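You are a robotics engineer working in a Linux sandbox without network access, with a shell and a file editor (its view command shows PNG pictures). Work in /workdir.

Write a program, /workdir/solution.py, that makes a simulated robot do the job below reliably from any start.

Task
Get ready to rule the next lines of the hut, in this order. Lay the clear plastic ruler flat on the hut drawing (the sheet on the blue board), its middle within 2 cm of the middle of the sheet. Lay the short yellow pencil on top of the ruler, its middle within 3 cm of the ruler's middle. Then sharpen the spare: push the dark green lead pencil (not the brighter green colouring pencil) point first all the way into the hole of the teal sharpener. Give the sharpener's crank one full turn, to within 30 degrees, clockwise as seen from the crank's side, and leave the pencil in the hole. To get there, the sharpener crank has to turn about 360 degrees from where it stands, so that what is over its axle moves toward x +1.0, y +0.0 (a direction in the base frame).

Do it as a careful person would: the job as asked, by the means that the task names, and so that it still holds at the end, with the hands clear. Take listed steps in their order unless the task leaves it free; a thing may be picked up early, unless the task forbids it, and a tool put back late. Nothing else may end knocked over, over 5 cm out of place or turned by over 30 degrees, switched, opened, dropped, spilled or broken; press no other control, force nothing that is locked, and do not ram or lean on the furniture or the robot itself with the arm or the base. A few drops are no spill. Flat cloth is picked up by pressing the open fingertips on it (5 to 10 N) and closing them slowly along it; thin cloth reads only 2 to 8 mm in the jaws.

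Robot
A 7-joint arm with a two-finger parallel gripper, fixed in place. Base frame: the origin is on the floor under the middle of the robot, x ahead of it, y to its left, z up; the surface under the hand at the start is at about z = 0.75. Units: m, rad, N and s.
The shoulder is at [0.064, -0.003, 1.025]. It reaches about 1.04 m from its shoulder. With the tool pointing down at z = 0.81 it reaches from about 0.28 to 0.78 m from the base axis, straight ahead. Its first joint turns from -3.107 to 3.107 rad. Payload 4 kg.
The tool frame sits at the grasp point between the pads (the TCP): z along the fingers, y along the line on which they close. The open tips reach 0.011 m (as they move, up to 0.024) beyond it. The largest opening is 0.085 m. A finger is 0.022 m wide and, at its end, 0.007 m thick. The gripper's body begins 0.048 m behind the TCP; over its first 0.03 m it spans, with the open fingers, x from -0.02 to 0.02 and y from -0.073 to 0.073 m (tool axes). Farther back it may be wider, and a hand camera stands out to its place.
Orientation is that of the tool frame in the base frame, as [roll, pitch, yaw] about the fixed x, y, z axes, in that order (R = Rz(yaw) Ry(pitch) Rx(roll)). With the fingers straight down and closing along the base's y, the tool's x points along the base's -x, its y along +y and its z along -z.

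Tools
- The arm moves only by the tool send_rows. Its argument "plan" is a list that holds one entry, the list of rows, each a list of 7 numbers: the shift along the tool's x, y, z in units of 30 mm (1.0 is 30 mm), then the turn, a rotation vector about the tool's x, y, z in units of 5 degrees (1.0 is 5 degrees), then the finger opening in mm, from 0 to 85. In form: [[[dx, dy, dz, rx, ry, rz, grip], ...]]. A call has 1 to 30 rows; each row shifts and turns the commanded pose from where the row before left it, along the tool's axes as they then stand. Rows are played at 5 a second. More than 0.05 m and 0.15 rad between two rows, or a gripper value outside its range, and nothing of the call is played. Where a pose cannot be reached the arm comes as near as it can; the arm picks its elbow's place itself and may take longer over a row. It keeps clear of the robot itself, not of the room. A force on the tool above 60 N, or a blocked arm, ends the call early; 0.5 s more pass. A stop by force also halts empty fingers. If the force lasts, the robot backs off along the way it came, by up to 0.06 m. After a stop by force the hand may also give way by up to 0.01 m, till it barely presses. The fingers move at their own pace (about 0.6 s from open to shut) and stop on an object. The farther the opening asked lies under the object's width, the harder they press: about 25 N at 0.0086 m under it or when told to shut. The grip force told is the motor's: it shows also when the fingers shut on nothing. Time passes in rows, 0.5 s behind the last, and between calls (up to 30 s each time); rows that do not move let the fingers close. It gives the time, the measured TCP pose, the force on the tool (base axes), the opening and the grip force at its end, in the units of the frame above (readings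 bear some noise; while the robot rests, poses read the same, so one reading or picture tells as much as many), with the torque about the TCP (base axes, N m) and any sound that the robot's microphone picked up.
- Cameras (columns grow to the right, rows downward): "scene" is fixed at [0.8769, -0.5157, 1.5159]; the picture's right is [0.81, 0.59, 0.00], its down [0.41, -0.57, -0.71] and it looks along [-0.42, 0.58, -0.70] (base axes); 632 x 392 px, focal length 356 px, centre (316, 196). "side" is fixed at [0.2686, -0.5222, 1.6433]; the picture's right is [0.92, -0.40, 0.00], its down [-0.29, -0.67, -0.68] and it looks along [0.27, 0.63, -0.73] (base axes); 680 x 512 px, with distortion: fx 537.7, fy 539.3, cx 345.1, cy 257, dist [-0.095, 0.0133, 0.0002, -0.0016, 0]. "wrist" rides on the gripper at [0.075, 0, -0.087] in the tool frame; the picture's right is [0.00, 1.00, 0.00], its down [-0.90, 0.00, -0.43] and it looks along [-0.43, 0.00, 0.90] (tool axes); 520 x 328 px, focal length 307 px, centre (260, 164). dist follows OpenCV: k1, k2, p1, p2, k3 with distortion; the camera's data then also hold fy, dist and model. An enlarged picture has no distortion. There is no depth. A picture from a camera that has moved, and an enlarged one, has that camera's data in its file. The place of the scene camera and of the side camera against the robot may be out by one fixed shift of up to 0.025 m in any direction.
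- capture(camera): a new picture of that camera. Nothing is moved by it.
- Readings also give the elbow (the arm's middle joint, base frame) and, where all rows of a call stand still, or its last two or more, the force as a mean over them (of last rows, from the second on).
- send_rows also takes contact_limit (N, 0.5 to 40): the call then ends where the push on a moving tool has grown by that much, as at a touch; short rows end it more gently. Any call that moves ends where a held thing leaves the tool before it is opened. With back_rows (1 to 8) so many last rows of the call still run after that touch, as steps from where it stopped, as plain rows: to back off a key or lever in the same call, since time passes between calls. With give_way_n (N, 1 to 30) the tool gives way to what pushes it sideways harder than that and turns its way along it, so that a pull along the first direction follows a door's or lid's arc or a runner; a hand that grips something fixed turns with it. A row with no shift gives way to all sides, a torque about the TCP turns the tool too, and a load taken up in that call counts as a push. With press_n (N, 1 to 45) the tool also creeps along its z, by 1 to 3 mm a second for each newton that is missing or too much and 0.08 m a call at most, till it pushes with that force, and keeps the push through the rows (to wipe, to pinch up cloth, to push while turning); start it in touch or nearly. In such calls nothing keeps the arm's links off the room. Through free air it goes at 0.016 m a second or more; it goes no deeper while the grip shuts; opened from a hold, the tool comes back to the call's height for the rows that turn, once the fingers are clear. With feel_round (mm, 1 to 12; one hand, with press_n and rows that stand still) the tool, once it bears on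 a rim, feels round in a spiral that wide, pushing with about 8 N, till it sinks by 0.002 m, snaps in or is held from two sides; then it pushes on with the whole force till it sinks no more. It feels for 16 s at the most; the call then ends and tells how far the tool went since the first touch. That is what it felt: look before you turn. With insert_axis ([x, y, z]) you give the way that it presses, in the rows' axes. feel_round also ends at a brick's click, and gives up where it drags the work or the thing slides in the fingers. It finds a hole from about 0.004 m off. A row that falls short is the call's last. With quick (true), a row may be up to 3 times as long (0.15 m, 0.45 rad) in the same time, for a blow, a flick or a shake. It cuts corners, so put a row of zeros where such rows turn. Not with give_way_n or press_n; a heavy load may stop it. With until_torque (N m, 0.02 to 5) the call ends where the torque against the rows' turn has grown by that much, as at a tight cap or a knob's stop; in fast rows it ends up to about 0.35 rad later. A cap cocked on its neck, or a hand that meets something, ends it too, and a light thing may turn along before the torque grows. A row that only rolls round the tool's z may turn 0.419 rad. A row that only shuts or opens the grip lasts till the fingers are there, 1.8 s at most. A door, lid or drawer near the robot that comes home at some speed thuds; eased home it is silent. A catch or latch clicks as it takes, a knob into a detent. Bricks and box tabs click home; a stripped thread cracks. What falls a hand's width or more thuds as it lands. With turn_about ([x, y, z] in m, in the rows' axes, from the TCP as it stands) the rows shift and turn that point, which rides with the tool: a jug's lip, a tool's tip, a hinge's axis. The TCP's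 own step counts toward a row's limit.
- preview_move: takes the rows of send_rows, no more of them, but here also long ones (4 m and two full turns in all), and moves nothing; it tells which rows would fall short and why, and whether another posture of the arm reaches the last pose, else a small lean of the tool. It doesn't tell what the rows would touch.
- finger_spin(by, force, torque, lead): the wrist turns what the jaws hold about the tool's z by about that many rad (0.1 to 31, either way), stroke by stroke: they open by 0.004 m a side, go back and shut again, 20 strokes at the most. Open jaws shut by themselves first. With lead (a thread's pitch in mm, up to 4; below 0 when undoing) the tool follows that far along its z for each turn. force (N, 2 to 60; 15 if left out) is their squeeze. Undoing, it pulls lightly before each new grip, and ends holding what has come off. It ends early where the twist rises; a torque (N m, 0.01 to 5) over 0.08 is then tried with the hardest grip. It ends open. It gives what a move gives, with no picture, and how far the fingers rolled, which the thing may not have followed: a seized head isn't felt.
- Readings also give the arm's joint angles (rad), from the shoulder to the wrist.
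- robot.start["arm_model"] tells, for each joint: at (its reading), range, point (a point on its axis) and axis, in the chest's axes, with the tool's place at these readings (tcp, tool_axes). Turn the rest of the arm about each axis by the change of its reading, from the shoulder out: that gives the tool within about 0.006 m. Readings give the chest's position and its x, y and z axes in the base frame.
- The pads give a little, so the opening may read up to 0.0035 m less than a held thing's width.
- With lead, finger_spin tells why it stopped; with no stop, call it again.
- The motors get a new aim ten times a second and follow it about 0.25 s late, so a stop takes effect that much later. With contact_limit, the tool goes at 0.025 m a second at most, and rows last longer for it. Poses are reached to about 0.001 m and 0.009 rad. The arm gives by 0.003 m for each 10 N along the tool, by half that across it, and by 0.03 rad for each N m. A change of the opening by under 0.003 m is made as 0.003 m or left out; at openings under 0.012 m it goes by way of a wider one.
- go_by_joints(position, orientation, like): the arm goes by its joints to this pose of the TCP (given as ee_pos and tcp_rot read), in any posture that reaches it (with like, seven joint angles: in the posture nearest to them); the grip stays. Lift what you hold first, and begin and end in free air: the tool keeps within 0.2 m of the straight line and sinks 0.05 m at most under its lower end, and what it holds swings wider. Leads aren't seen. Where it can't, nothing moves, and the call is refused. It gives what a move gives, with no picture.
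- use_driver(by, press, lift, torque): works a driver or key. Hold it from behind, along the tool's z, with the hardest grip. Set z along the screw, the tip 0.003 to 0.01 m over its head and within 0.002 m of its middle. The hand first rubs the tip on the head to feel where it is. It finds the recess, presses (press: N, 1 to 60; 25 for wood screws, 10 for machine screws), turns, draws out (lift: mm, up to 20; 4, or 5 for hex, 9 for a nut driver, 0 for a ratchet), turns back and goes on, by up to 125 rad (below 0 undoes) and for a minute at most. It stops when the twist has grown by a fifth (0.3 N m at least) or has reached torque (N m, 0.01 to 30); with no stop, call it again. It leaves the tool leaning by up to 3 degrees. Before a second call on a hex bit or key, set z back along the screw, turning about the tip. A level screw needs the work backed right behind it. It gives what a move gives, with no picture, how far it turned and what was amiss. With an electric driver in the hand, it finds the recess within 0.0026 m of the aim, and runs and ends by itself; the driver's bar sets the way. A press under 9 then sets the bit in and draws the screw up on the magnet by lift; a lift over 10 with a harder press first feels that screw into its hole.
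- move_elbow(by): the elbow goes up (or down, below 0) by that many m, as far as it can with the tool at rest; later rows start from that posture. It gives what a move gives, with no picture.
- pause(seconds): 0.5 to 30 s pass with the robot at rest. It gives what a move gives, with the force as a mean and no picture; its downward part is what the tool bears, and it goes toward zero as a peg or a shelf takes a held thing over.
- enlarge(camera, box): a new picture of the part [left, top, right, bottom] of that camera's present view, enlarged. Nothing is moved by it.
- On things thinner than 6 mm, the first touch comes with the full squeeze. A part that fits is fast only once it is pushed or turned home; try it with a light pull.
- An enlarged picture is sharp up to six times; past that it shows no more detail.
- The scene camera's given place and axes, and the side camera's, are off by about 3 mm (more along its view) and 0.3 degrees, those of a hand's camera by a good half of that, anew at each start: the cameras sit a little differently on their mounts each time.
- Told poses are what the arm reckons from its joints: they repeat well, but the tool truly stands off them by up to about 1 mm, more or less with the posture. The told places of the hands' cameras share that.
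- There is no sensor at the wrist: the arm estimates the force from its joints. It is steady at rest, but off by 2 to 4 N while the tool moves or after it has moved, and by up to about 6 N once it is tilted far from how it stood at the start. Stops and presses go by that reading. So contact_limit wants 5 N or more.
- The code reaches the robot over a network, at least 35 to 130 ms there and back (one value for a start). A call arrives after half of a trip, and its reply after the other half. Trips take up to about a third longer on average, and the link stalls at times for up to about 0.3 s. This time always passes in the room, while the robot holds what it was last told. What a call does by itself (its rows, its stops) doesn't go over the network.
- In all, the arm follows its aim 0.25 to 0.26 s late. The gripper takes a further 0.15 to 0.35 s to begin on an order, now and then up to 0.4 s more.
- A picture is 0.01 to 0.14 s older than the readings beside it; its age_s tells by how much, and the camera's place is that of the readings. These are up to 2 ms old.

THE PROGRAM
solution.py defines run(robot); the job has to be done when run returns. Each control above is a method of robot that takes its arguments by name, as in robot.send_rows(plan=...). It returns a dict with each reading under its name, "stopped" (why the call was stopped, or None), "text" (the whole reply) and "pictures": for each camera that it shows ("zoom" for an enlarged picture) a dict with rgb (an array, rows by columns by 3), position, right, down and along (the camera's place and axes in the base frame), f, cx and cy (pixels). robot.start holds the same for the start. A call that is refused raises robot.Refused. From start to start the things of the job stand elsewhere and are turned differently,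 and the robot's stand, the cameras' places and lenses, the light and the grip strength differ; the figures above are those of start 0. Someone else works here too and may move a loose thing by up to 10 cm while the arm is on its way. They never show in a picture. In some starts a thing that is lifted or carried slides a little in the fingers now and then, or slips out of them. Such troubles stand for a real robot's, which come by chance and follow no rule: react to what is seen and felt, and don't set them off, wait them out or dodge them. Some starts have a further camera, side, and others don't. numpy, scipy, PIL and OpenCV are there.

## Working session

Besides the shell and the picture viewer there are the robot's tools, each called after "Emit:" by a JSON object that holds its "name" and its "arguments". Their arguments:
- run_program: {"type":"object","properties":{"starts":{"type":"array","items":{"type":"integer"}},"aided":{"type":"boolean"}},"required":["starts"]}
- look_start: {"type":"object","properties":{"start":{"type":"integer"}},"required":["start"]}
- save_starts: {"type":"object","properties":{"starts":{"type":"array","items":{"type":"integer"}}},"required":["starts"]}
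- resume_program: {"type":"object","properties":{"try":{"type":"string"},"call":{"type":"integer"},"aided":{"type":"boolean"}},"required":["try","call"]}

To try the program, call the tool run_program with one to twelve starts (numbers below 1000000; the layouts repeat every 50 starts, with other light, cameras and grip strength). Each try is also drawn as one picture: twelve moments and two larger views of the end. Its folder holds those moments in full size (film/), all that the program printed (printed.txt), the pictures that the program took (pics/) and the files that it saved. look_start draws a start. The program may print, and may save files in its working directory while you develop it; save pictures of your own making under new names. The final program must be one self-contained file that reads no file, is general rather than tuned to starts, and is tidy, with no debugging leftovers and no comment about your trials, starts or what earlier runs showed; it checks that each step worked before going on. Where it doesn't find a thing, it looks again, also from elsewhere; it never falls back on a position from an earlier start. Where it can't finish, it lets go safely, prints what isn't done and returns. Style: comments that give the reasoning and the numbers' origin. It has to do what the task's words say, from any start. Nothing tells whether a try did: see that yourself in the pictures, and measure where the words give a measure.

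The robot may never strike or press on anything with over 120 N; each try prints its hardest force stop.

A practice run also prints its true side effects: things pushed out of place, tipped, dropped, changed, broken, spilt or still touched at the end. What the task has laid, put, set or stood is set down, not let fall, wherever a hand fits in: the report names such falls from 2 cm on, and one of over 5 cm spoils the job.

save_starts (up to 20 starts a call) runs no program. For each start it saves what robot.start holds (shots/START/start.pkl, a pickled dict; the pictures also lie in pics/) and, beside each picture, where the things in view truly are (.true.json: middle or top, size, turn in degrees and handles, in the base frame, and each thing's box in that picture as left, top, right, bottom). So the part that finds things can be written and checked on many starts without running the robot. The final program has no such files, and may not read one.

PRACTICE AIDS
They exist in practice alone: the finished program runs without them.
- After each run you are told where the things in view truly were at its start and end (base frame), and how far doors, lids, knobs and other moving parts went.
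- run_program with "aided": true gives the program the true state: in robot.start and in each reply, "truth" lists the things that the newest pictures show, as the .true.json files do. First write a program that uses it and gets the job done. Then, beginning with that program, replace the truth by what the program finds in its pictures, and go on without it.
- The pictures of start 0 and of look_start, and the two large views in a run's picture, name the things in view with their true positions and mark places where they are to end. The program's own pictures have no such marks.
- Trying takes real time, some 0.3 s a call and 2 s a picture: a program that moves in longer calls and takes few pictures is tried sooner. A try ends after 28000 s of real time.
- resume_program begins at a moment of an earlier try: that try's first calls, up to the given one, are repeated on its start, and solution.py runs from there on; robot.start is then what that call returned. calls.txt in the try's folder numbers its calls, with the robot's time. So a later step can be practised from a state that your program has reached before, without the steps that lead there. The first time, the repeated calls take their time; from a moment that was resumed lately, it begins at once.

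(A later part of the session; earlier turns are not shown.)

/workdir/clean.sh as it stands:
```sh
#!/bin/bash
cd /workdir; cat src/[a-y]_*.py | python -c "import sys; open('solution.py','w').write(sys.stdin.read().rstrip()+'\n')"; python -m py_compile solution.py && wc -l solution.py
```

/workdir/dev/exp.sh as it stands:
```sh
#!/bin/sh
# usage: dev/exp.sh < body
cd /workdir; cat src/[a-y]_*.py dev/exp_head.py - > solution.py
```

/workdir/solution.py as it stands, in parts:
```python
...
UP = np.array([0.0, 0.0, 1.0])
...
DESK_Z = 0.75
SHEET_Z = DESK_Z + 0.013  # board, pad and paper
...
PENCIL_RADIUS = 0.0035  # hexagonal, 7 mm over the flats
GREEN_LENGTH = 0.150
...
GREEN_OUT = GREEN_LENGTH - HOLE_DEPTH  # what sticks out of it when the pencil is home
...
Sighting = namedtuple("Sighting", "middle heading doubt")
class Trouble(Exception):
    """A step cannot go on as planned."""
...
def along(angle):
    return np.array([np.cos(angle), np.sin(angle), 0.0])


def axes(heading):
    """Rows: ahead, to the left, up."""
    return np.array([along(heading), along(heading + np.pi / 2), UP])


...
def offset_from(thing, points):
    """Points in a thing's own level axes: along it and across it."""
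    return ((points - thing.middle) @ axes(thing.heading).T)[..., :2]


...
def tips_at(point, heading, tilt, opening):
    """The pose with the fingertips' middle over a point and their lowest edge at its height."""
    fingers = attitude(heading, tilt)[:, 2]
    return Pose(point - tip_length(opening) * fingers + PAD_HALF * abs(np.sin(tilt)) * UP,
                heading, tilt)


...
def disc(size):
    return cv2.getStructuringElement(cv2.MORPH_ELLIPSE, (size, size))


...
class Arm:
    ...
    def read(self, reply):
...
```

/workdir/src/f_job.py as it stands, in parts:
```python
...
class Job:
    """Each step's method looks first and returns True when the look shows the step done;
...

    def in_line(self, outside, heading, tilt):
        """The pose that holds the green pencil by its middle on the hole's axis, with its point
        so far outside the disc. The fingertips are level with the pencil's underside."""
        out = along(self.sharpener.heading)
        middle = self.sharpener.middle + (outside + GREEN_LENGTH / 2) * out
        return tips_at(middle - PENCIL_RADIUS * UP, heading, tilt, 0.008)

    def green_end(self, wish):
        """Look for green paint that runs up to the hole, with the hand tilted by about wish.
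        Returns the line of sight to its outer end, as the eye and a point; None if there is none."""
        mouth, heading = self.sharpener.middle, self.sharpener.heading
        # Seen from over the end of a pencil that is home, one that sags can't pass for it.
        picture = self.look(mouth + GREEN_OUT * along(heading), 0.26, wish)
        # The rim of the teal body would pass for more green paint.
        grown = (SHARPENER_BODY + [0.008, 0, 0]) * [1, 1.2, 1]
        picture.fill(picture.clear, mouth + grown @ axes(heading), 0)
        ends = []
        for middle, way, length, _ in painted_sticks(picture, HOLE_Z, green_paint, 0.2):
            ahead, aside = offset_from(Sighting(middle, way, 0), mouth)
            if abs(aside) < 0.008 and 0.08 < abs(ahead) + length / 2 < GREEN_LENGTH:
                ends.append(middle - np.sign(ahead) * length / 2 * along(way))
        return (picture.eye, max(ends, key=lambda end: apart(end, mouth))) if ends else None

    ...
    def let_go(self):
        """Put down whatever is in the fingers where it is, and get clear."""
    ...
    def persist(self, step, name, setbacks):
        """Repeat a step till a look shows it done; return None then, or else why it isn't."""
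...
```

Emit:
{"name": "run_program", "arguments": {"starts": [928677,344,330,9,11,16], "aided": true}}

```text
start 928677: the program ran to its end; ended at 496 s after 302 calls; force stops 0; side effects: none; picture: runs/081_start928677/film.png
truly, at the start (base frame, m): clear ruler middle [0.336, 0.41, 0.751], turned 0.0 degrees; green writing pad top [0.61, 0.548, 0.763], turned -90.0 degrees; short yellow pencil middle [0.37, 0.633, 0.754], turned -90.0 degrees; green soft lead pencil middle [0.314, -0.003, 0.754], turned -165.0 degrees; hole of the pencil sharpener top [0.6, -0.146, 0.824], turned -90.0 degrees; sharpener crank middle [0.6, -0.197, 0.8], turned to 0.0 degrees (shut 0.0, open 360.0); long set square middle [0.549, -0.016, 0.751], turned -86.0 degrees; even-sided set square middle [0.633, 0.115, 0.751], turned -86.0 degrees; shavings drawer middle [0.6, -0.136, 0.768], slid to 0.0 (shut 0.0, open 0.05)
truly, at the end (base frame, m): clear ruler middle [0.336, 0.41, 0.751], turned 0.0 degrees; green writing pad top [0.61, 0.548, 0.763], turned -90.0 degrees; short yellow pencil middle [0.37, 0.633, 0.754], turned -90.0 degrees; green soft lead pencil middle [0.302, -0.091, 0.754], turned -162.0 degrees; hole of the pencil sharpener top [0.6, -0.146, 0.824], turned -90.0 degrees; sharpener crank middle [0.6, -0.197, 0.8], turned to 0.0 degrees (shut 0.0, open 360.0); long set square middle [0.549, -0.016, 0.751], turned -86.0 degrees; even-sided set square middle [0.633, 0.115, 0.751], turned -86.0 degrees
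truly, parts that move: sharpener crank turns from 0 (shut) to 360 (open) degrees: 0 at the start, 0 to 0 on the way, 0 at the end; shavings drawer slides from 0 (shut) to 50 (open) mm: 0 at the start, 0 to 0 on the way, 0 at the end; ink pad lid turns from 0 (shut) to 170 (open) degrees: 170 at the start, 170 to 170 on the way, 170 at the end; lamp shade turns from -50 (shut) to 50 (open) degrees: -0 at the start, -0 to -0 on the way, -0 at the end
dz+0 T:it is no longer where it was
dz-1 w8.0 tz20.3 z823 ext8 r0 -> w8.0 tz20.1 z824 ext8 r1 short-1
dz-2 w8.0 tz19.7 z823 ext7 r0 -> w8.0 tz20.1 z823 ext8 r0 short0
dz+1 w8.0 tz20.2 z825 ext8 r0 -> w8.0 tz20.0 z825 ext7 r0 short0
dz+2 w8.0 tz20.6 z826 ext8 r0 -> w8.0 tz20.8 z825 ext9 r1 short-0
dz-3 w8.0 tz20.7 z821 ext8 r1 -> w8.0 tz19.6 z822 ext15 r3 short-1
dz+0 w8.0 tz20.6 z824 ext7 r1 -> w8.0 tz20.0 z825 ext8 r1 short0
dz-1 w8.0 tz20.5 z824 ext8 r0 -> w8.0 tz20.6 z823 ext7 r0 short0
dz-2 w8.0 tz19.8 z822 ext7 r0 -> w8.0 tz19.7 z823 ext9 r1 short0
dz+1 w8.0 tz20.7 z824 ext9 r1 -> w8.0 tz20.1 z825 ext8 r0 short0

start 344: the program ran to its end; ended at 480 s after 313 calls; force stops 0; side effects: none; picture: runs/081_start344/film.png
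truly, at the start (base frame, m): clear ruler middle [0.285, 0.171, 0.751], turned 0.0 degrees; green writing pad top [0.61, 0.398, 0.763], turned -90.0 degrees; short yellow pencil middle [0.393, 0.336, 0.754], turned -90.0 degrees; green soft lead pencil middle [0.258, -0.109, 0.754], turned -42.0 degrees; hole of the pencil sharpener top [0.6, -0.296, 0.824], turned -90.0 degrees; sharpener crank middle [0.6, -0.347, 0.8], turned to 0.0 degrees (shut 0.0, open 360.0); shavings drawer middle [0.6, -0.286, 0.768], slid to 0.0 (shut 0.0, open 0.05); long set square middle [0.549, -0.166, 0.751], turned -86.0 degrees
truly, at the end (base frame, m): clear ruler middle [0.285, 0.171, 0.751], turned 0.0 degrees; green writing pad top [0.61, 0.398, 0.763], turned -90.0 degrees; short yellow pencil middle [0.393, 0.336, 0.754], turned -90.0 degrees; green soft lead pencil middle [0.387, -0.142, 0.754], turned -63.0 degrees; hole of the pencil sharpener top [0.6, -0.296, 0.824], turned -90.0 degrees; sharpener crank middle [0.6, -0.347, 0.8], turned to 0.0 degrees (shut 0.0, open 360.0); long set square middle [0.549, -0.166, 0.751], turned -86.0 degrees; even-sided set square middle [0.633, -0.036, 0.751], turned -86.0 degrees; white eraser middle [0.53, 0.145, 0.756], turned -65.0 degrees; protractor middle [0.636, 0.097, 0.751], turned -98.0 degrees; red coloured pencil middle [0.735, 0.019, 0.758], turned 89.0 degrees; red wax crayon middle [0.783, -0.14, 0.759], turned -2.0 degrees; green wax crayon middle [0.783, -0.186, 0.759], turned 0.0 degrees; yellow wax crayon middle [0.787, -0.163, 0.759], turned 2.0 degrees; orange coloured pencil middle [0.754, 0.012, 0.758], turned 90.0 degrees; blue wax crayon middle [0.787, -0.209, 0.759], turned -2.0 degrees
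truly, parts that move: sharpener crank turns from 0 (shut) to 360 (open) degrees: 0 at the start, 0 to 0 on the way, 0 at the end; shavings drawer slides from 0 (shut) to 50 (open) mm: 0 at the start, 0 to 0 on the way, 0 at the end; lamp shade turns from -50 (shut) to 50 (open) degrees: -0 at the start, -0 to -0 on the way, -0 at the end; ink pad lid turns from 0 (shut) to 170 (open) degrees: 170 at the start, 170 to 170 on the way, 170 at the end
dz+0 w7.2 tz21.5 z824 ext11 r26 -> w7.2 tz21.6 z824 ext11 r28 short0
dz-1 w7.2 tz20.5 z824 ext10 r29 -> w7.2 tz20.7 z825 ext11 r30 short1
dz-2 w7.2 tz21.2 z822 ext10 r93 -> w7.2 tz20.9 z823 ext11 r90 short0
dz+1 w7.2 tz23.2 z823 ext8 r90 -> w7.2 tz23.3 z823 ext10 r90 short1
dz+2 w7.2 tz21.9 z826 ext9 r95 -> w7.2 tz22.6 z825 ext10 r93 short1
dz-3 w7.2 tz22.2 z821 ext9 r94 -> w7.2 tz21.5 z822 ext14 r89 short1
dz+0 w7.2 tz21.3 z824 ext10 r90 -> w7.2 tz21.8 z824 ext8 r89 short0
dz-1 w8.1 tz20.3 z823 ext11 r120 -> w8.1 tz20.9 z823 ext11 r119 short-1
dz-2 w8.1 tz20.5 z822 ext11 r119 -> w8.1 tz19.9 z823 ext13 r119 short-1
dz+1 w8.1 tz20.9 z825 ext11 r121 -> w8.1 tz20.2 z825 ext14 r121 short1

start 330: the program ran to its end; ended at 534 s after 327 calls; force stops 0; side effects: none; picture: runs/081_start330/film.png
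truly, at the start (base frame, m): clear ruler middle [0.425, 0.07, 0.751], turned 0.0 degrees; green writing pad top [0.61, 0.398, 0.763], turned -90.0 degrees; short yellow pencil middle [0.302, 0.319, 0.754], turned -90.0 degrees; green soft lead pencil middle [0.35, -0.023, 0.754], turned 31.0 degrees; hole of the pencil sharpener top [0.6, -0.296, 0.824], turned -90.0 degrees; sharpener crank middle [0.6, -0.347, 0.8], turned to 0.0 degrees (shut 0.0, open 360.0); white eraser middle [0.53, 0.145, 0.756], turned -65.0 degrees; even-sided set square middle [0.633, -0.036, 0.751], turned -86.0 degrees; long set square middle [0.549, -0.166, 0.751], turned -86.0 degrees; protractor middle [0.636, 0.097, 0.751], turned -98.0 degrees; red coloured pencil middle [0.735, 0.019, 0.758], turned 89.0 degrees; orange coloured pencil middle [0.754, 0.012, 0.758], turned 90.0 degrees; shavings drawer middle [0.6, -0.286, 0.768], slid to 0.0 (shut 0.0, open 0.05); green coloured pencil middle [0.773, 0.016, 0.758], turned 91.0 degrees
truly, at the end (base frame, m): clear ruler middle [0.425, 0.07, 0.751], turned 0.0 degrees; green writing pad top [0.61, 0.398, 0.763], turned -90.0 degrees; short yellow pencil middle [0.302, 0.319, 0.754], turned -90.0 degrees; green soft lead pencil middle [0.341, -0.014, 0.754], turned 32.0 degrees; hole of the pencil sharpener top [0.6, -0.296, 0.824], turned -90.0 degrees; sharpener crank middle [0.6, -0.347, 0.8], turned to 0.0 degrees (shut 0.0, open 360.0); long set square middle [0.549, -0.166, 0.751], turned -86.0 degrees; white eraser middle [0.53, 0.145, 0.756], turned -65.0 degrees; even-sided set square middle [0.633, -0.036, 0.751], turned -86.0 degrees; protractor middle [0.636, 0.097, 0.751], turned -98.0 degrees; red coloured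 pencil middle [0.735, 0.019, 0.758], turned 89.0 degrees; orange coloured pencil middle [0.754, 0.012, 0.758], turned 90.0 degrees; green coloured pencil middle [0.773, 0.016, 0.758], turned 91.0 degrees
truly, parts that move: sharpener crank turns from 0 (shut) to 360 (open) degrees: 0 at the start, 0 to 0 on the way, 0 at the end; shavings drawer slides from 0 (shut) to 50 (open) mm: 0 at the start, 0 to 0 on the way, 0 at the end; lamp shade turns from -50 (shut) to 50 (open) degrees: -0 at the start, -0 to -0 on the way, -0 at the end; ink pad lid turns from 0 (shut) to 170 (open) degrees: 170 at the start, 170 to 170 on the way, 170 at the end
dz+0 w8.0 tz21.2 z823 ext8 r1 -> w8.0 tz21.5 z823 ext7 r0 short1
dz-1 w6.8 tz14.5 z829 ext12 r30 -> w6.8 tz14.5 z827 ext22 r30 short2
dz-2 w8.0 tz20.3 z822 ext7 r0 -> w8.0 tz20.4 z822 ext12 r2 short1
dz+1 w8.0 tz21.5 z824 ext7 r0 -> w8.0 tz20.6 z825 ext8 r1 short2
dz+2 w8.0 tz20.8 z826 ext8 r1 -> w8.0 tz20.6 z826 ext11 r2 short2
dz-3 w8.0 tz21.0 z821 ext8 r0 -> w8.0 tz20.8 z821 ext16 r3 short1
dz+0 w6.8 tz14.7 z830 ext11 r31 -> w6.8 tz14.6 z831 ext11 r31 short52 T:the pencil does not go into the hole
dz-1 w8.0 tz20.5 z822 ext10 r61 -> w8.0 tz20.4 z823 ext12 r62 short2
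dz-2 w8.0 tz20.5 z822 ext11 r121 -> w8.0 tz20.1 z823 ext13 r121 short3
dz+1 w7.2 tz18.7 z827 ext9 r88 -> w7.2 tz18.9 z826 ext13 r90 short2

start 9: the program ran to its end; ended at 470 s after 309 calls; force stops 0; side effects: none; picture: runs/081_start9/film.png
truly, at the start (base frame, m): clear ruler middle [0.52, 0.061, 0.751], turned -45.0 degrees; green writing pad top [0.924, -0.008, 0.763], turned -135.0 degrees; short yellow pencil middle [0.718, 0.214, 0.754], turned -135.0 degrees; green soft lead pencil middle [0.442, -0.209, 0.754], turned -126.0 degrees; hole of the pencil sharpener top [0.427, -0.492, 0.824], turned -135.0 degrees; sharpener crank middle [0.391, -0.528, 0.8], turned to 0.0 degrees (shut 0.0, open 360.0)
truly, at the end (base frame, m): clear ruler middle [0.52, 0.061, 0.751], turned -45.0 degrees; green writing pad top [0.924, -0.008, 0.763], turned -135.0 degrees; short yellow pencil middle [0.718, 0.214, 0.754], turned -135.0 degrees; green soft lead pencil middle [0.438, -0.205, 0.754], turned -124.0 degrees; hole of the pencil sharpener top [0.427, -0.492, 0.824], turned -135.0 degrees; sharpener crank middle [0.391, -0.528, 0.8], turned to 0.0 degrees (shut 0.0, open 360.0); long set square middle [0.483, -0.364, 0.751], turned -131.0 degrees; even-sided set square middle [0.635, -0.331, 0.751], turned -131.0 degrees; white eraser middle [0.689, -0.131, 0.756], turned -110.0 degrees; protractor middle [0.731, -0.24, 0.751], turned -143.0 degrees; red coloured pencil middle [0.745, -0.365, 0.758], turned 44.0 degrees; orange coloured pencil middle [0.754, -0.383, 0.758], turned 45.0 degrees; red wax crayon middle [0.667, -0.511, 0.759], turned -47.0 degrees; green coloured pencil middle [0.77, -0.394, 0.758], turned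 46.0 degrees; yellow wax crayon middle [0.653, -0.53, 0.759], turned -43.0 degrees; green wax crayon middle [0.634, -0.544, 0.759], turned -45.0 degrees
truly, parts that move: sharpener crank turns from 0 (shut) to 360 (open) degrees: 0 at the start, 0 to 0 on the way, 0 at the end; shavings drawer slides from 0 (shut) to 50 (open) mm: 0 at the start, 0 to 0 on the way, 0 at the end
dz+0 w8.2 tz20.8 z824 ext8 r1 -> w8.2 tz20.8 z824 ext9 r1 short-1
dz-1 w8.2 tz20.5 z823 ext8 r0 -> w8.2 tz21.1 z823 ext7 r0 short1
dz-2 w8.2 tz20.5 z822 ext8 r0 -> w8.2 tz20.3 z823 ext9 r1 short-1
dz+1 w8.2 tz20.5 z825 ext8 r1 -> w8.2 tz20.5 z825 ext8 r1 short0
dz+2 w8.2 tz20.6 z826 ext8 r1 -> w8.2 tz21.0 z825 ext9 r1 short0
dz-3 w8.2 tz21.0 z820 ext7 r1 -> w8.2 tz20.3 z822 ext12 r2 short-0
dz+0 w8.2 tz21.0 z824 ext7 r0 -> w8.2 tz21.0 z824 ext8 r0 short-0
dz-1 w8.2 tz21.6 z822 ext8 r0 -> w8.2 tz20.4 z823 ext9 r1 short1
dz-2 w8.2 tz20.7 z822 ext7 r1 -> w8.2 tz20.9 z822 ext9 r1 short-0
dz+1 w8.2 tz20.6 z825 ext8 r1 -> w8.2 tz20.7 z825 ext9 r1 short0

start 11: the program ran to its end; ended at 531 s after 312 calls; force stops 0; side effects: none; picture: runs/081_start11/film.png
truly, at the start (base frame, m): clear ruler middle [0.466, 0.342, 0.751], turned 0.0 degrees; green writing pad top [0.66, 0.548, 0.763], turned -90.0 degrees; short yellow pencil middle [0.288, 0.554, 0.754], turned -90.0 degrees; green soft lead pencil middle [0.338, 0.071, 0.754], turned 81.0 degrees; hole of the pencil sharpener top [0.65, -0.146, 0.824], turned -90.0 degrees; sharpener crank middle [0.65, -0.197, 0.8], turned to 0.0 degrees (shut 0.0, open 360.0); long set square middle [0.599, -0.016, 0.751], turned -86.0 degrees; shavings drawer middle [0.65, -0.136, 0.768], slid to 0.0 (shut 0.0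, open 0.05); even-sided set square middle [0.683, 0.114, 0.751], turned -86.0 degrees
truly, at the end (base frame, m): clear ruler middle [0.466, 0.342, 0.751], turned 0.0 degrees; green writing pad top [0.66, 0.548, 0.763], turned -90.0 degrees; short yellow pencil middle [0.288, 0.554, 0.754], turned -90.0 degrees; green soft lead pencil middle [0.269, 0.063, 0.754], turned 65.0 degrees; hole of the pencil sharpener top [0.65, -0.146, 0.824], turned -90.0 degrees; sharpener crank middle [0.65, -0.197, 0.8], turned to 0.0 degrees (shut 0.0, open 360.0); long set square middle [0.599, -0.016, 0.751], turned -86.0 degrees; white eraser middle [0.58, 0.295, 0.756], turned -65.0 degrees; even-sided set square middle [0.683, 0.114, 0.751], turned -86.0 degrees
truly, parts that move: sharpener crank turns from 0 (shut) to 360 (open) degrees: 0 at the start, 0 to 0 on the way, 0 at the end; shavings drawer slides from 0 (shut) to 50 (open) mm: 0 at the start, 0 to 0 on the way, 0 at the end; lamp shade turns from -50 (shut) to 50 (open) degrees: -0 at the start, -0 to -0 on the way, -0 at the end
dz+0 T:it is no longer where it was
dz-1 w7.2 tz21.1 z824 ext13 r34 -> w7.2 tz20.7 z825 ext12 r34 short-1
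dz-2 w7.2 tz21.0 z823 ext11 r92 -> w7.2 tz22.0 z823 ext9 r91 short0
dz+1 w7.2 tz21.8 z825 ext10 r94 -> w7.2 tz21.6 z825 ext9 r93 short-0
dz+2 w7.2 tz21.8 z827 ext9 r86 -> w7.2 tz21.4 z826 ext12 r88 short-1
dz-3 w7.2 tz22.2 z821 ext9 r85 -> w7.2 tz22.4 z822 ext14 r88 short-0
dz+0 w7.2 tz22.6 z824 ext10 r91 -> w7.2 tz22.3 z824 ext9 r91 short-0
dz-1 w7.2 tz22.1 z823 ext8 r89 -> w7.2 tz21.7 z824 ext9 r89 short-0
dz-2 w7.2 tz22.9 z821 ext8 r90 -> w7.2 tz22.7 z823 ext9 r90 short-1
dz+1 w7.2 tz22.1 z825 ext11 r151 -> w7.2 tz22.5 z826 ext16 r150 short-1

start 16: the program ran to its end; ended at 455 s after 318 calls; force stops 0; side effects: none; picture: runs/081_start16/film.png
truly, at the start (base frame, m): clear ruler middle [0.321, 0.069, 0.751], turned 0.0 degrees; green writing pad top [0.61, 0.398, 0.763], turned -90.0 degrees; short yellow pencil middle [0.289, 0.56, 0.754], turned -90.0 degrees; green soft lead pencil middle [0.458, 0.045, 0.754], turned -61.0 degrees; hole of the pencil sharpener top [0.6, -0.296, 0.824], turned -90.0 degrees; sharpener crank middle [0.6, -0.347, 0.8], turned to 0.0 degrees (shut 0.0, open 360.0); lamp shade middle [0.634, 0.442, 1.272], turned to -0.0 degrees (shut -50.0, open 50.0); white eraser middle [0.53, 0.145, 0.756], turned -65.0 degrees
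truly, at the end (base frame, m): clear ruler middle [0.321, 0.069, 0.751], turned 0.0 degrees; green writing pad top [0.61, 0.398, 0.763], turned -90.0 degrees; short yellow pencil middle [0.289, 0.56, 0.754], turned -90.0 degrees; green soft lead pencil middle [0.54, 0.006, 0.754], turned -72.0 degrees; hole of the pencil sharpener top [0.6, -0.296, 0.824], turned -90.0 degrees; sharpener crank middle [0.6, -0.347, 0.8], turned to 0.0 degrees (shut 0.0, open 360.0); even-sided set square middle [0.633, -0.036, 0.751], turned -86.0 degrees; protractor middle [0.636, 0.097, 0.751], turned -98.0 degrees; white eraser middle [0.53, 0.145, 0.756], turned -65.0 degrees; long set square middle [0.549, -0.166, 0.751], turned -86.0 degrees; red coloured pencil middle [0.735, 0.019, 0.758], turned 89.0 degrees; orange coloured pencil middle [0.754, 0.012, 0.758], turned 90.0 degrees; green coloured pencil middle [0.773, 0.016, 0.758], turned 91.0 degrees; wooden pencil tray middle [0.785, 0.015, 0.756], turned -90.0 degrees; blue coloured pencil middle [0.792, 0.019, 0.758], turned 89.0 degrees; purple coloured pencil middle [0.811, 0.012, 0.758], turned 90.0 degrees
truly, parts that move: sharpener crank turns from 0 (shut) to 360 (open) degrees: 0 at the start, 0 to 0 on the way, 0 at the end; lamp shade turns from -50 (shut) to 50 (open) degrees: -0 at the start, -0 to -0 on the way, -0 at the end; shavings drawer slides from 0 (shut) to 50 (open) mm: 0 at the start, 0 to 0 on the way, 0 at the end; ink pad lid turns from 0 (shut) to 170 (open) degrees: 170 at the start, 170 to 170 on the way, 170 at the end
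dz+0 w7.9 tz21.4 z823 ext7 r0 -> w7.9 tz20.5 z824 ext8 r0 short-1
dz-1 w7.2 tz18.5 z825 ext11 r34 -> w7.2 tz18.2 z825 ext11 r32 short-1
dz-2 w7.9 tz20.9 z821 ext10 r60 -> w7.9 tz20.5 z822 ext17 r61 short-1
dz+1 T:it slipped out of the fingers
dz+2 w7.2 tz18.5 z828 ext10 r34 -> w7.2 tz17.7 z829 ext11 r31 short50 T:the pencil does not go into the hole
dz-3 w7.9 tz20.4 z821 ext10 r60 -> w7.9 tz20.1 z822 ext18 r58 short-0
dz+0 w7.9 tz19.9 z825 ext12 r60 -> w7.9 tz20.6 z824 ext11 r59 short-0
dz-1 w7.9 tz20.3 z824 ext11 r59 -> w7.9 tz19.9 z824 ext12 r58 short1
dz-2 w7.9 tz20.1 z823 ext12 r61 -> w7.9 tz20.0 z823 ext12 r61 short-0
dz+1 w7.9 tz20.4 z825 ext11 r60 -> w7.9 tz20.0 z825 ext11 r60 short0
```

```bash
cd /workdir && python3 - <<'E'
p='src/f_job.py'; s=open(p).read()
old=s[s.index('    def in_line(self, outside, heading, tilt):'):s.index('    def green_end(self, wish):')]
new='''    def in_line(self, outside, heading, tilt):
        """The pose that holds the green pencil by its middle before the hole, with its point so
        far outside the disc. The fingertips are level with the pencil's underside. It goes in
        1 mm low, which is the hole's play: the rim then pushes it up between the pads, not out."""
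        out = along(self.sharpener.heading)
        middle = self.sharpener.middle + (outside + GREEN_LENGTH / 2) * out
        return tips_at(middle - (PENCIL_RADIUS + 0.001) * UP, heading, tilt, 0.008)

'''
open(p,'w').write(s.replace(old,new))
E
cat > dev/g3.py <<'E'

def run(robot):
    job=Job(robot); arm=job.arm
    ti=Trouble.__init__
    def t2(s,*a): print('   trouble',*a); ti(s,*a)
    Trouble.__init__=t2
    job.sheet=Sighting(np.array([0.605,0.55,SHEET_Z]),np.pi/2,0)
    job.edge=Sighting(np.array([0.2,0,DESK_Z]),0,0)
    job.let_go()
    job.last['sharpener']=np.array([0.6,-0.16,0.81])
    print(job.persist(job.measure_sharpener,'sharpener',3),job.sharpener)
    ge=job.green_end; on=job.push_green_on
    def g(w):
        r=ge(w); print('look',w,r and (offset_from(job.sharpener,r[1])*1000).round(1)); return r
    def po(e):
        print('   end',((e-job.sharpener.middle)@axes(job.sharpener.heading).T*1000).round(0)); on(e)
    job.green_end=g; job.push_green_on=po
    print('result',job.persist(job.insert_green,'green pencil',7))
    print('crank',job.persist(job.turn_crank,'crank',4),job.persist(job.insert_green,'green pencil',3))
E
dev/exp.sh < dev/g3.py; python3 -m py_compile solution.py
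```

```text
(no output)
```

Emit:
{"name": "resume_program", "arguments": {"try": "077_start928677", "call": 105}}

```text
start 928677: the program ran to its end; ended at 268 s after 44 calls; force stops 0; side effects: none; picture: runs/082_start928677/film.png
truly, at the start (base frame, m): clear ruler middle [0.336, 0.41, 0.751], turned 0.0 degrees; green writing pad top [0.61, 0.548, 0.763], turned -90.0 degrees; short yellow pencil middle [0.37, 0.633, 0.754], turned -90.0 degrees; green soft lead pencil middle [0.314, -0.003, 0.754], turned -165.0 degrees; hole of the pencil sharpener top [0.6, -0.146, 0.824], turned -90.0 degrees; sharpener crank middle [0.6, -0.197, 0.8], turned to 0.0 degrees (shut 0.0, open 360.0); long set square middle [0.549, -0.016, 0.751], turned -86.0 degrees; even-sided set square middle [0.633, 0.115, 0.751], turned -86.0 degrees; shavings drawer middle [0.6, -0.136, 0.768], slid to 0.0 (shut 0.0, open 0.05)
truly, at the end (base frame, m): clear ruler middle [0.606, 0.551, 0.764], turned 0.0 degrees; green writing pad top [0.61, 0.548, 0.763], turned -90.0 degrees; short yellow pencil middle [0.601, 0.552, 0.768], turned 180.0 degrees; green soft lead pencil middle [0.6, -0.071, 0.821], turned -90.0 degrees; hole of the pencil sharpener top [0.6, -0.146, 0.824], turned -90.0 degrees; sharpener crank middle [0.599, -0.197, 0.8], turned to 362.6 degrees (shut 0.0, open 360.0); long set square middle [0.549, -0.016, 0.751], turned -86.0 degrees; shavings drawer middle [0.6, -0.136, 0.768], slid to 0.0 (shut 0.0, open 0.05); even-sided set square middle [0.633, 0.115, 0.751], turned -86.0 degrees; red wax crayon middle [0.783, 0.01, 0.759], turned -2.0 degrees; green wax crayon middle [0.783, -0.036, 0.759], turned 0.0 degrees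; yellow wax crayon middle [0.787, -0.013, 0.759], turned 2.0 degrees; blue wax crayon middle [0.787, -0.059, 0.759], turned -2.0 degrees; brown wax crayon middle [0.783, -0.082, 0.759], turned 2.0 degrees; red coloured pencil middle [0.735, 0.169, 0.758], turned 89.0 degrees; orange crayon tray middle [0.785, -0.05, 0.757], turned -90.0 degrees
truly, parts that move: sharpener crank turns from 0 (shut) to 360 (open) degrees: 0 at the start, -1.9 to 362.8 on the way, 362.6 at the end; shavings drawer slides from 0 (shut) to 50 (open) mm: 0 at the start, 0 to 0 on the way, 0 at the end; ink pad lid turns from 0 (shut) to 170 (open) degrees: 170 at the start, 170 to 170 on the way, 170 at the end
None Sighting(middle=array([ 0.59911697, -0.09594338,  0.824     ]), heading=np.float64(1.5702554970528955), doubt=np.float64(0.6305521591182355))
look 15 [120.2  -6.9]
look 45 [119.6   5.5]
   end [122.  -7. -26.]
look 15 [101.9   1.8]
result None
look 15 [103.    1.9]
crank None None
```

```bash
cd /workdir && ./clean.sh && awk 'length>100{print FILENAME": "FNR": "length}' solution.py; python3 -m pyflakes solution.py 2>&1 | head; diff final_candidate.py solution.py; python3 - <<'E'
import glob,random,re
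used={int(re.search(r'start(\d+)',d).group(1)) for d in glob.glob('runs/*start*')}|{int(d.split('/')[1]) for d in glob.glob('shots/*')}
random.seed(8321)
out=[]
while len(out)<48:
    s=random.randrange(1000,1000000)
    if s not in used and s%50 not in [o%50 for o in out]: out.append(s)
for k in range(4): print(out[12*k:12*k+12])
E
```

```text
1452 solution.py
solution.py: 1277: 101
python3.13: No module named pyflakes
31a32
> GREEN_OUT = GREEN_LENGTH - HOLE_DEPTH  # what sticks out of it when the pencil is home
93a95,100
> def meeting(eye, point, other_eye, other_point):
>     """Where one line of sight comes nearest to another."""
>     rays = np.array([point - eye, other_eye - other_point]).T
>     return eye + np.linalg.lstsq(rays, other_eye - eye, rcond=None)[0][0] * (point - eye)
> 
> 
1261,1262c1268,1270
<         """The pose that holds the green pencil by its middle on the hole's axis, with its point
<         so far outside the disc. The fingertips are level with the pencil's underside."""
---
>         """The pose that holds the green pencil by its middle before the hole, with its point so
>         far outside the disc. The fingertips are level with the pencil's underside. It goes in
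>         1 mm low, which is the hole's play: the rim then pushes it up between the pads, not out."""
1265c1273
<         return tips_at(middle - PENCIL_RADIUS * UP, heading, tilt, 0.008)
---
>         return tips_at(middle - (PENCIL_RADIUS + 0.001) * UP, heading, tilt, 0.008)
1267,1270c1275,1280
<     def green_outside(self):
<         """How far the point of the pencil in the hole is outside the disc; None if it is empty."""
<         out = along(self.sharpener.heading)
<         picture = self.look(self.sharpener.middle + 0.06 * out, 0.26)
---
>     def green_end(self, wish):
>         """Look for green paint that runs up to the hole, with the hand tilted by about wish.
>         Returns the line of sight to its outer end, as the eye and a point; None if there is none."""
>         mouth, heading = self.sharpener.middle, self.sharpener.heading
>         # Seen from over the end of a pencil that is home, one that sags can't pass for it.
>         picture = self.look(mouth + GREEN_OUT * along(heading), 0.26, wish)
1273,1279c1283,1289
<         picture.fill(picture.clear, self.sharpener.middle + grown @ axes(self.sharpener.heading), 0)
<         for middle, heading, length, _ in painted_sticks(picture, HOLE_Z, green_paint, 0.2):
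<             ahead, aside = offset_from(self.sharpener, middle)
<             askew = abs(wrap(heading - self.sharpener.heading, np.pi))
<             if abs(aside) < 0.008 and askew < radians(8) and 0.08 < ahead + length / 2 < 0.15:
<                 return ahead + length / 2 - GREEN_LENGTH
<         return None
---
>         picture.fill(picture.clear, mouth + grown @ axes(heading), 0)
>         ends = []
>         for middle, way, length, _ in painted_sticks(picture, HOLE_Z, green_paint, 0.2):
>             ahead, aside = offset_from(Sighting(middle, way, 0), mouth)
>             if abs(aside) < 0.008 and 0.08 < abs(ahead) + length / 2 < GREEN_LENGTH:
>                 ends.append(middle - np.sign(ahead) * length / 2 * along(way))
>         return (picture.eye, max(ends, key=lambda end: apart(end, mouth))) if ends else None
1282,1285c1292,1293
<         outside = self.green_outside()
<         if outside is None:
<             self.bring_green()
<         elif outside < 0.005 - HOLE_DEPTH:
---
>         from_above = self.green_end(15)
>         if from_above and apart(from_above[1], self.sharpener.middle) < GREEN_OUT + 0.005:
1286a1295,1298
>         # A slanting look tells a pencil in the hole from one on the desk below it.
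>         aslant = from_above and self.green_end(45)
>         if aslant:
>             self.push_green_on(meeting(*from_above, *aslant))
1288,1293c1300
<             hold = self.in_line(outside, self.sharpener.heading + np.pi, 0)
<             self.arm.grip = 0.025
<             self.fly(raised(hold, 0.08))
<             self.arm.move(hold, 0.01, within=0.001)
<             self.arm.grasp(0.0075)
<             self.arm.feel(self.in_line(-HOLE_DEPTH, hold.heading, 0), 0.008, force=8)
---
>             self.bring_green()
1296a1304,1322
> 
>     def push_green_on(self, end):
>         """A pencil that is only part way in sags, by up to 30 degrees. It is taken as it hangs
>         from the hole to its outer end, brought level and pushed home."""
>         arm, mouth, out = self.arm, self.sharpener.middle, along(self.sharpener.heading)
> 
>         def holding(end):
>             way = (mouth - end) / norm(mouth - end)
>             heading, tilt = bearing(way), np.arcsin(way[2])
>             # With no desk in the way, the pencil can lie well up between the pads.
>             above = -0.012 * attitude(heading, tilt)[:, 2]
>             return Pose(end + GREEN_LENGTH / 2 * way + above, heading, tilt)
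> 
>         arm.grip = 0.025
>         self.fly(raised(holding(end), 0.08))
>         arm.move(holding(end), 0.01, within=0.001)
>         arm.grasp(0.0075)
>         arm.move(holding(mouth + norm(mouth - end) * out), 0.004, within=0.001)
>         arm.feel(holding(mouth + GREEN_OUT * out), 0.008, force=8)
[898411, 792091, 200858, 583025, 864750, 245080, 26978, 951807, 751294, 917020, 73759, 864990]
[445306, 362404, 829136, 895785, 448745, 772123, 308617, 148983, 225531, 47547, 135284, 866776]
[39468, 756289, 992893, 533238, 978052, 936327, 274222, 14024, 870703, 801692, 389012, 594501]
[803979, 565816, 876155, 3514, 367898, 38132, 813560, 322763, 662487, 992849, 918665, 940121]
```

```bash
cd /workdir && python3 - <<'E'
p='src/f_job.py'; s=open(p).read()
def rep(a,b):
    global s
    assert s.count(a)==1,a
    s=s.replace(a,b)
rep("Returns the line of sight to its outer end, as the eye and a point; None if there is none.","Returns the line of sight to its outer end, as the eye and a point, or else None.")
rep("""            if abs(aside) < 0.008 and 0.08 < abs(ahead) + length / 2 < GREEN_LENGTH:
""","""            # The wrong way round, its paint would end 16 mm nearer to the hole.
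            if abs(aside) < 0.008 and GREEN_OUT - 0.008 < abs(ahead) + length / 2 < GREEN_LENGTH:
""")
rep("sags, by up to 30 degrees. It is taken as it hangs\n        from the hole","sags by 10 degrees or so. It is taken as it hangs\n        from the hole")
open(p,'w').write(s)
E
./clean.sh && awk 'length>100{print FILENAME": "FNR": "length}' solution.py; cp solution.py final_candidate.py; md5sum solution.py
```

```text
1453 solution.py
cf818c41beec0e69fc092a0de93e1b3f  solution.py
```

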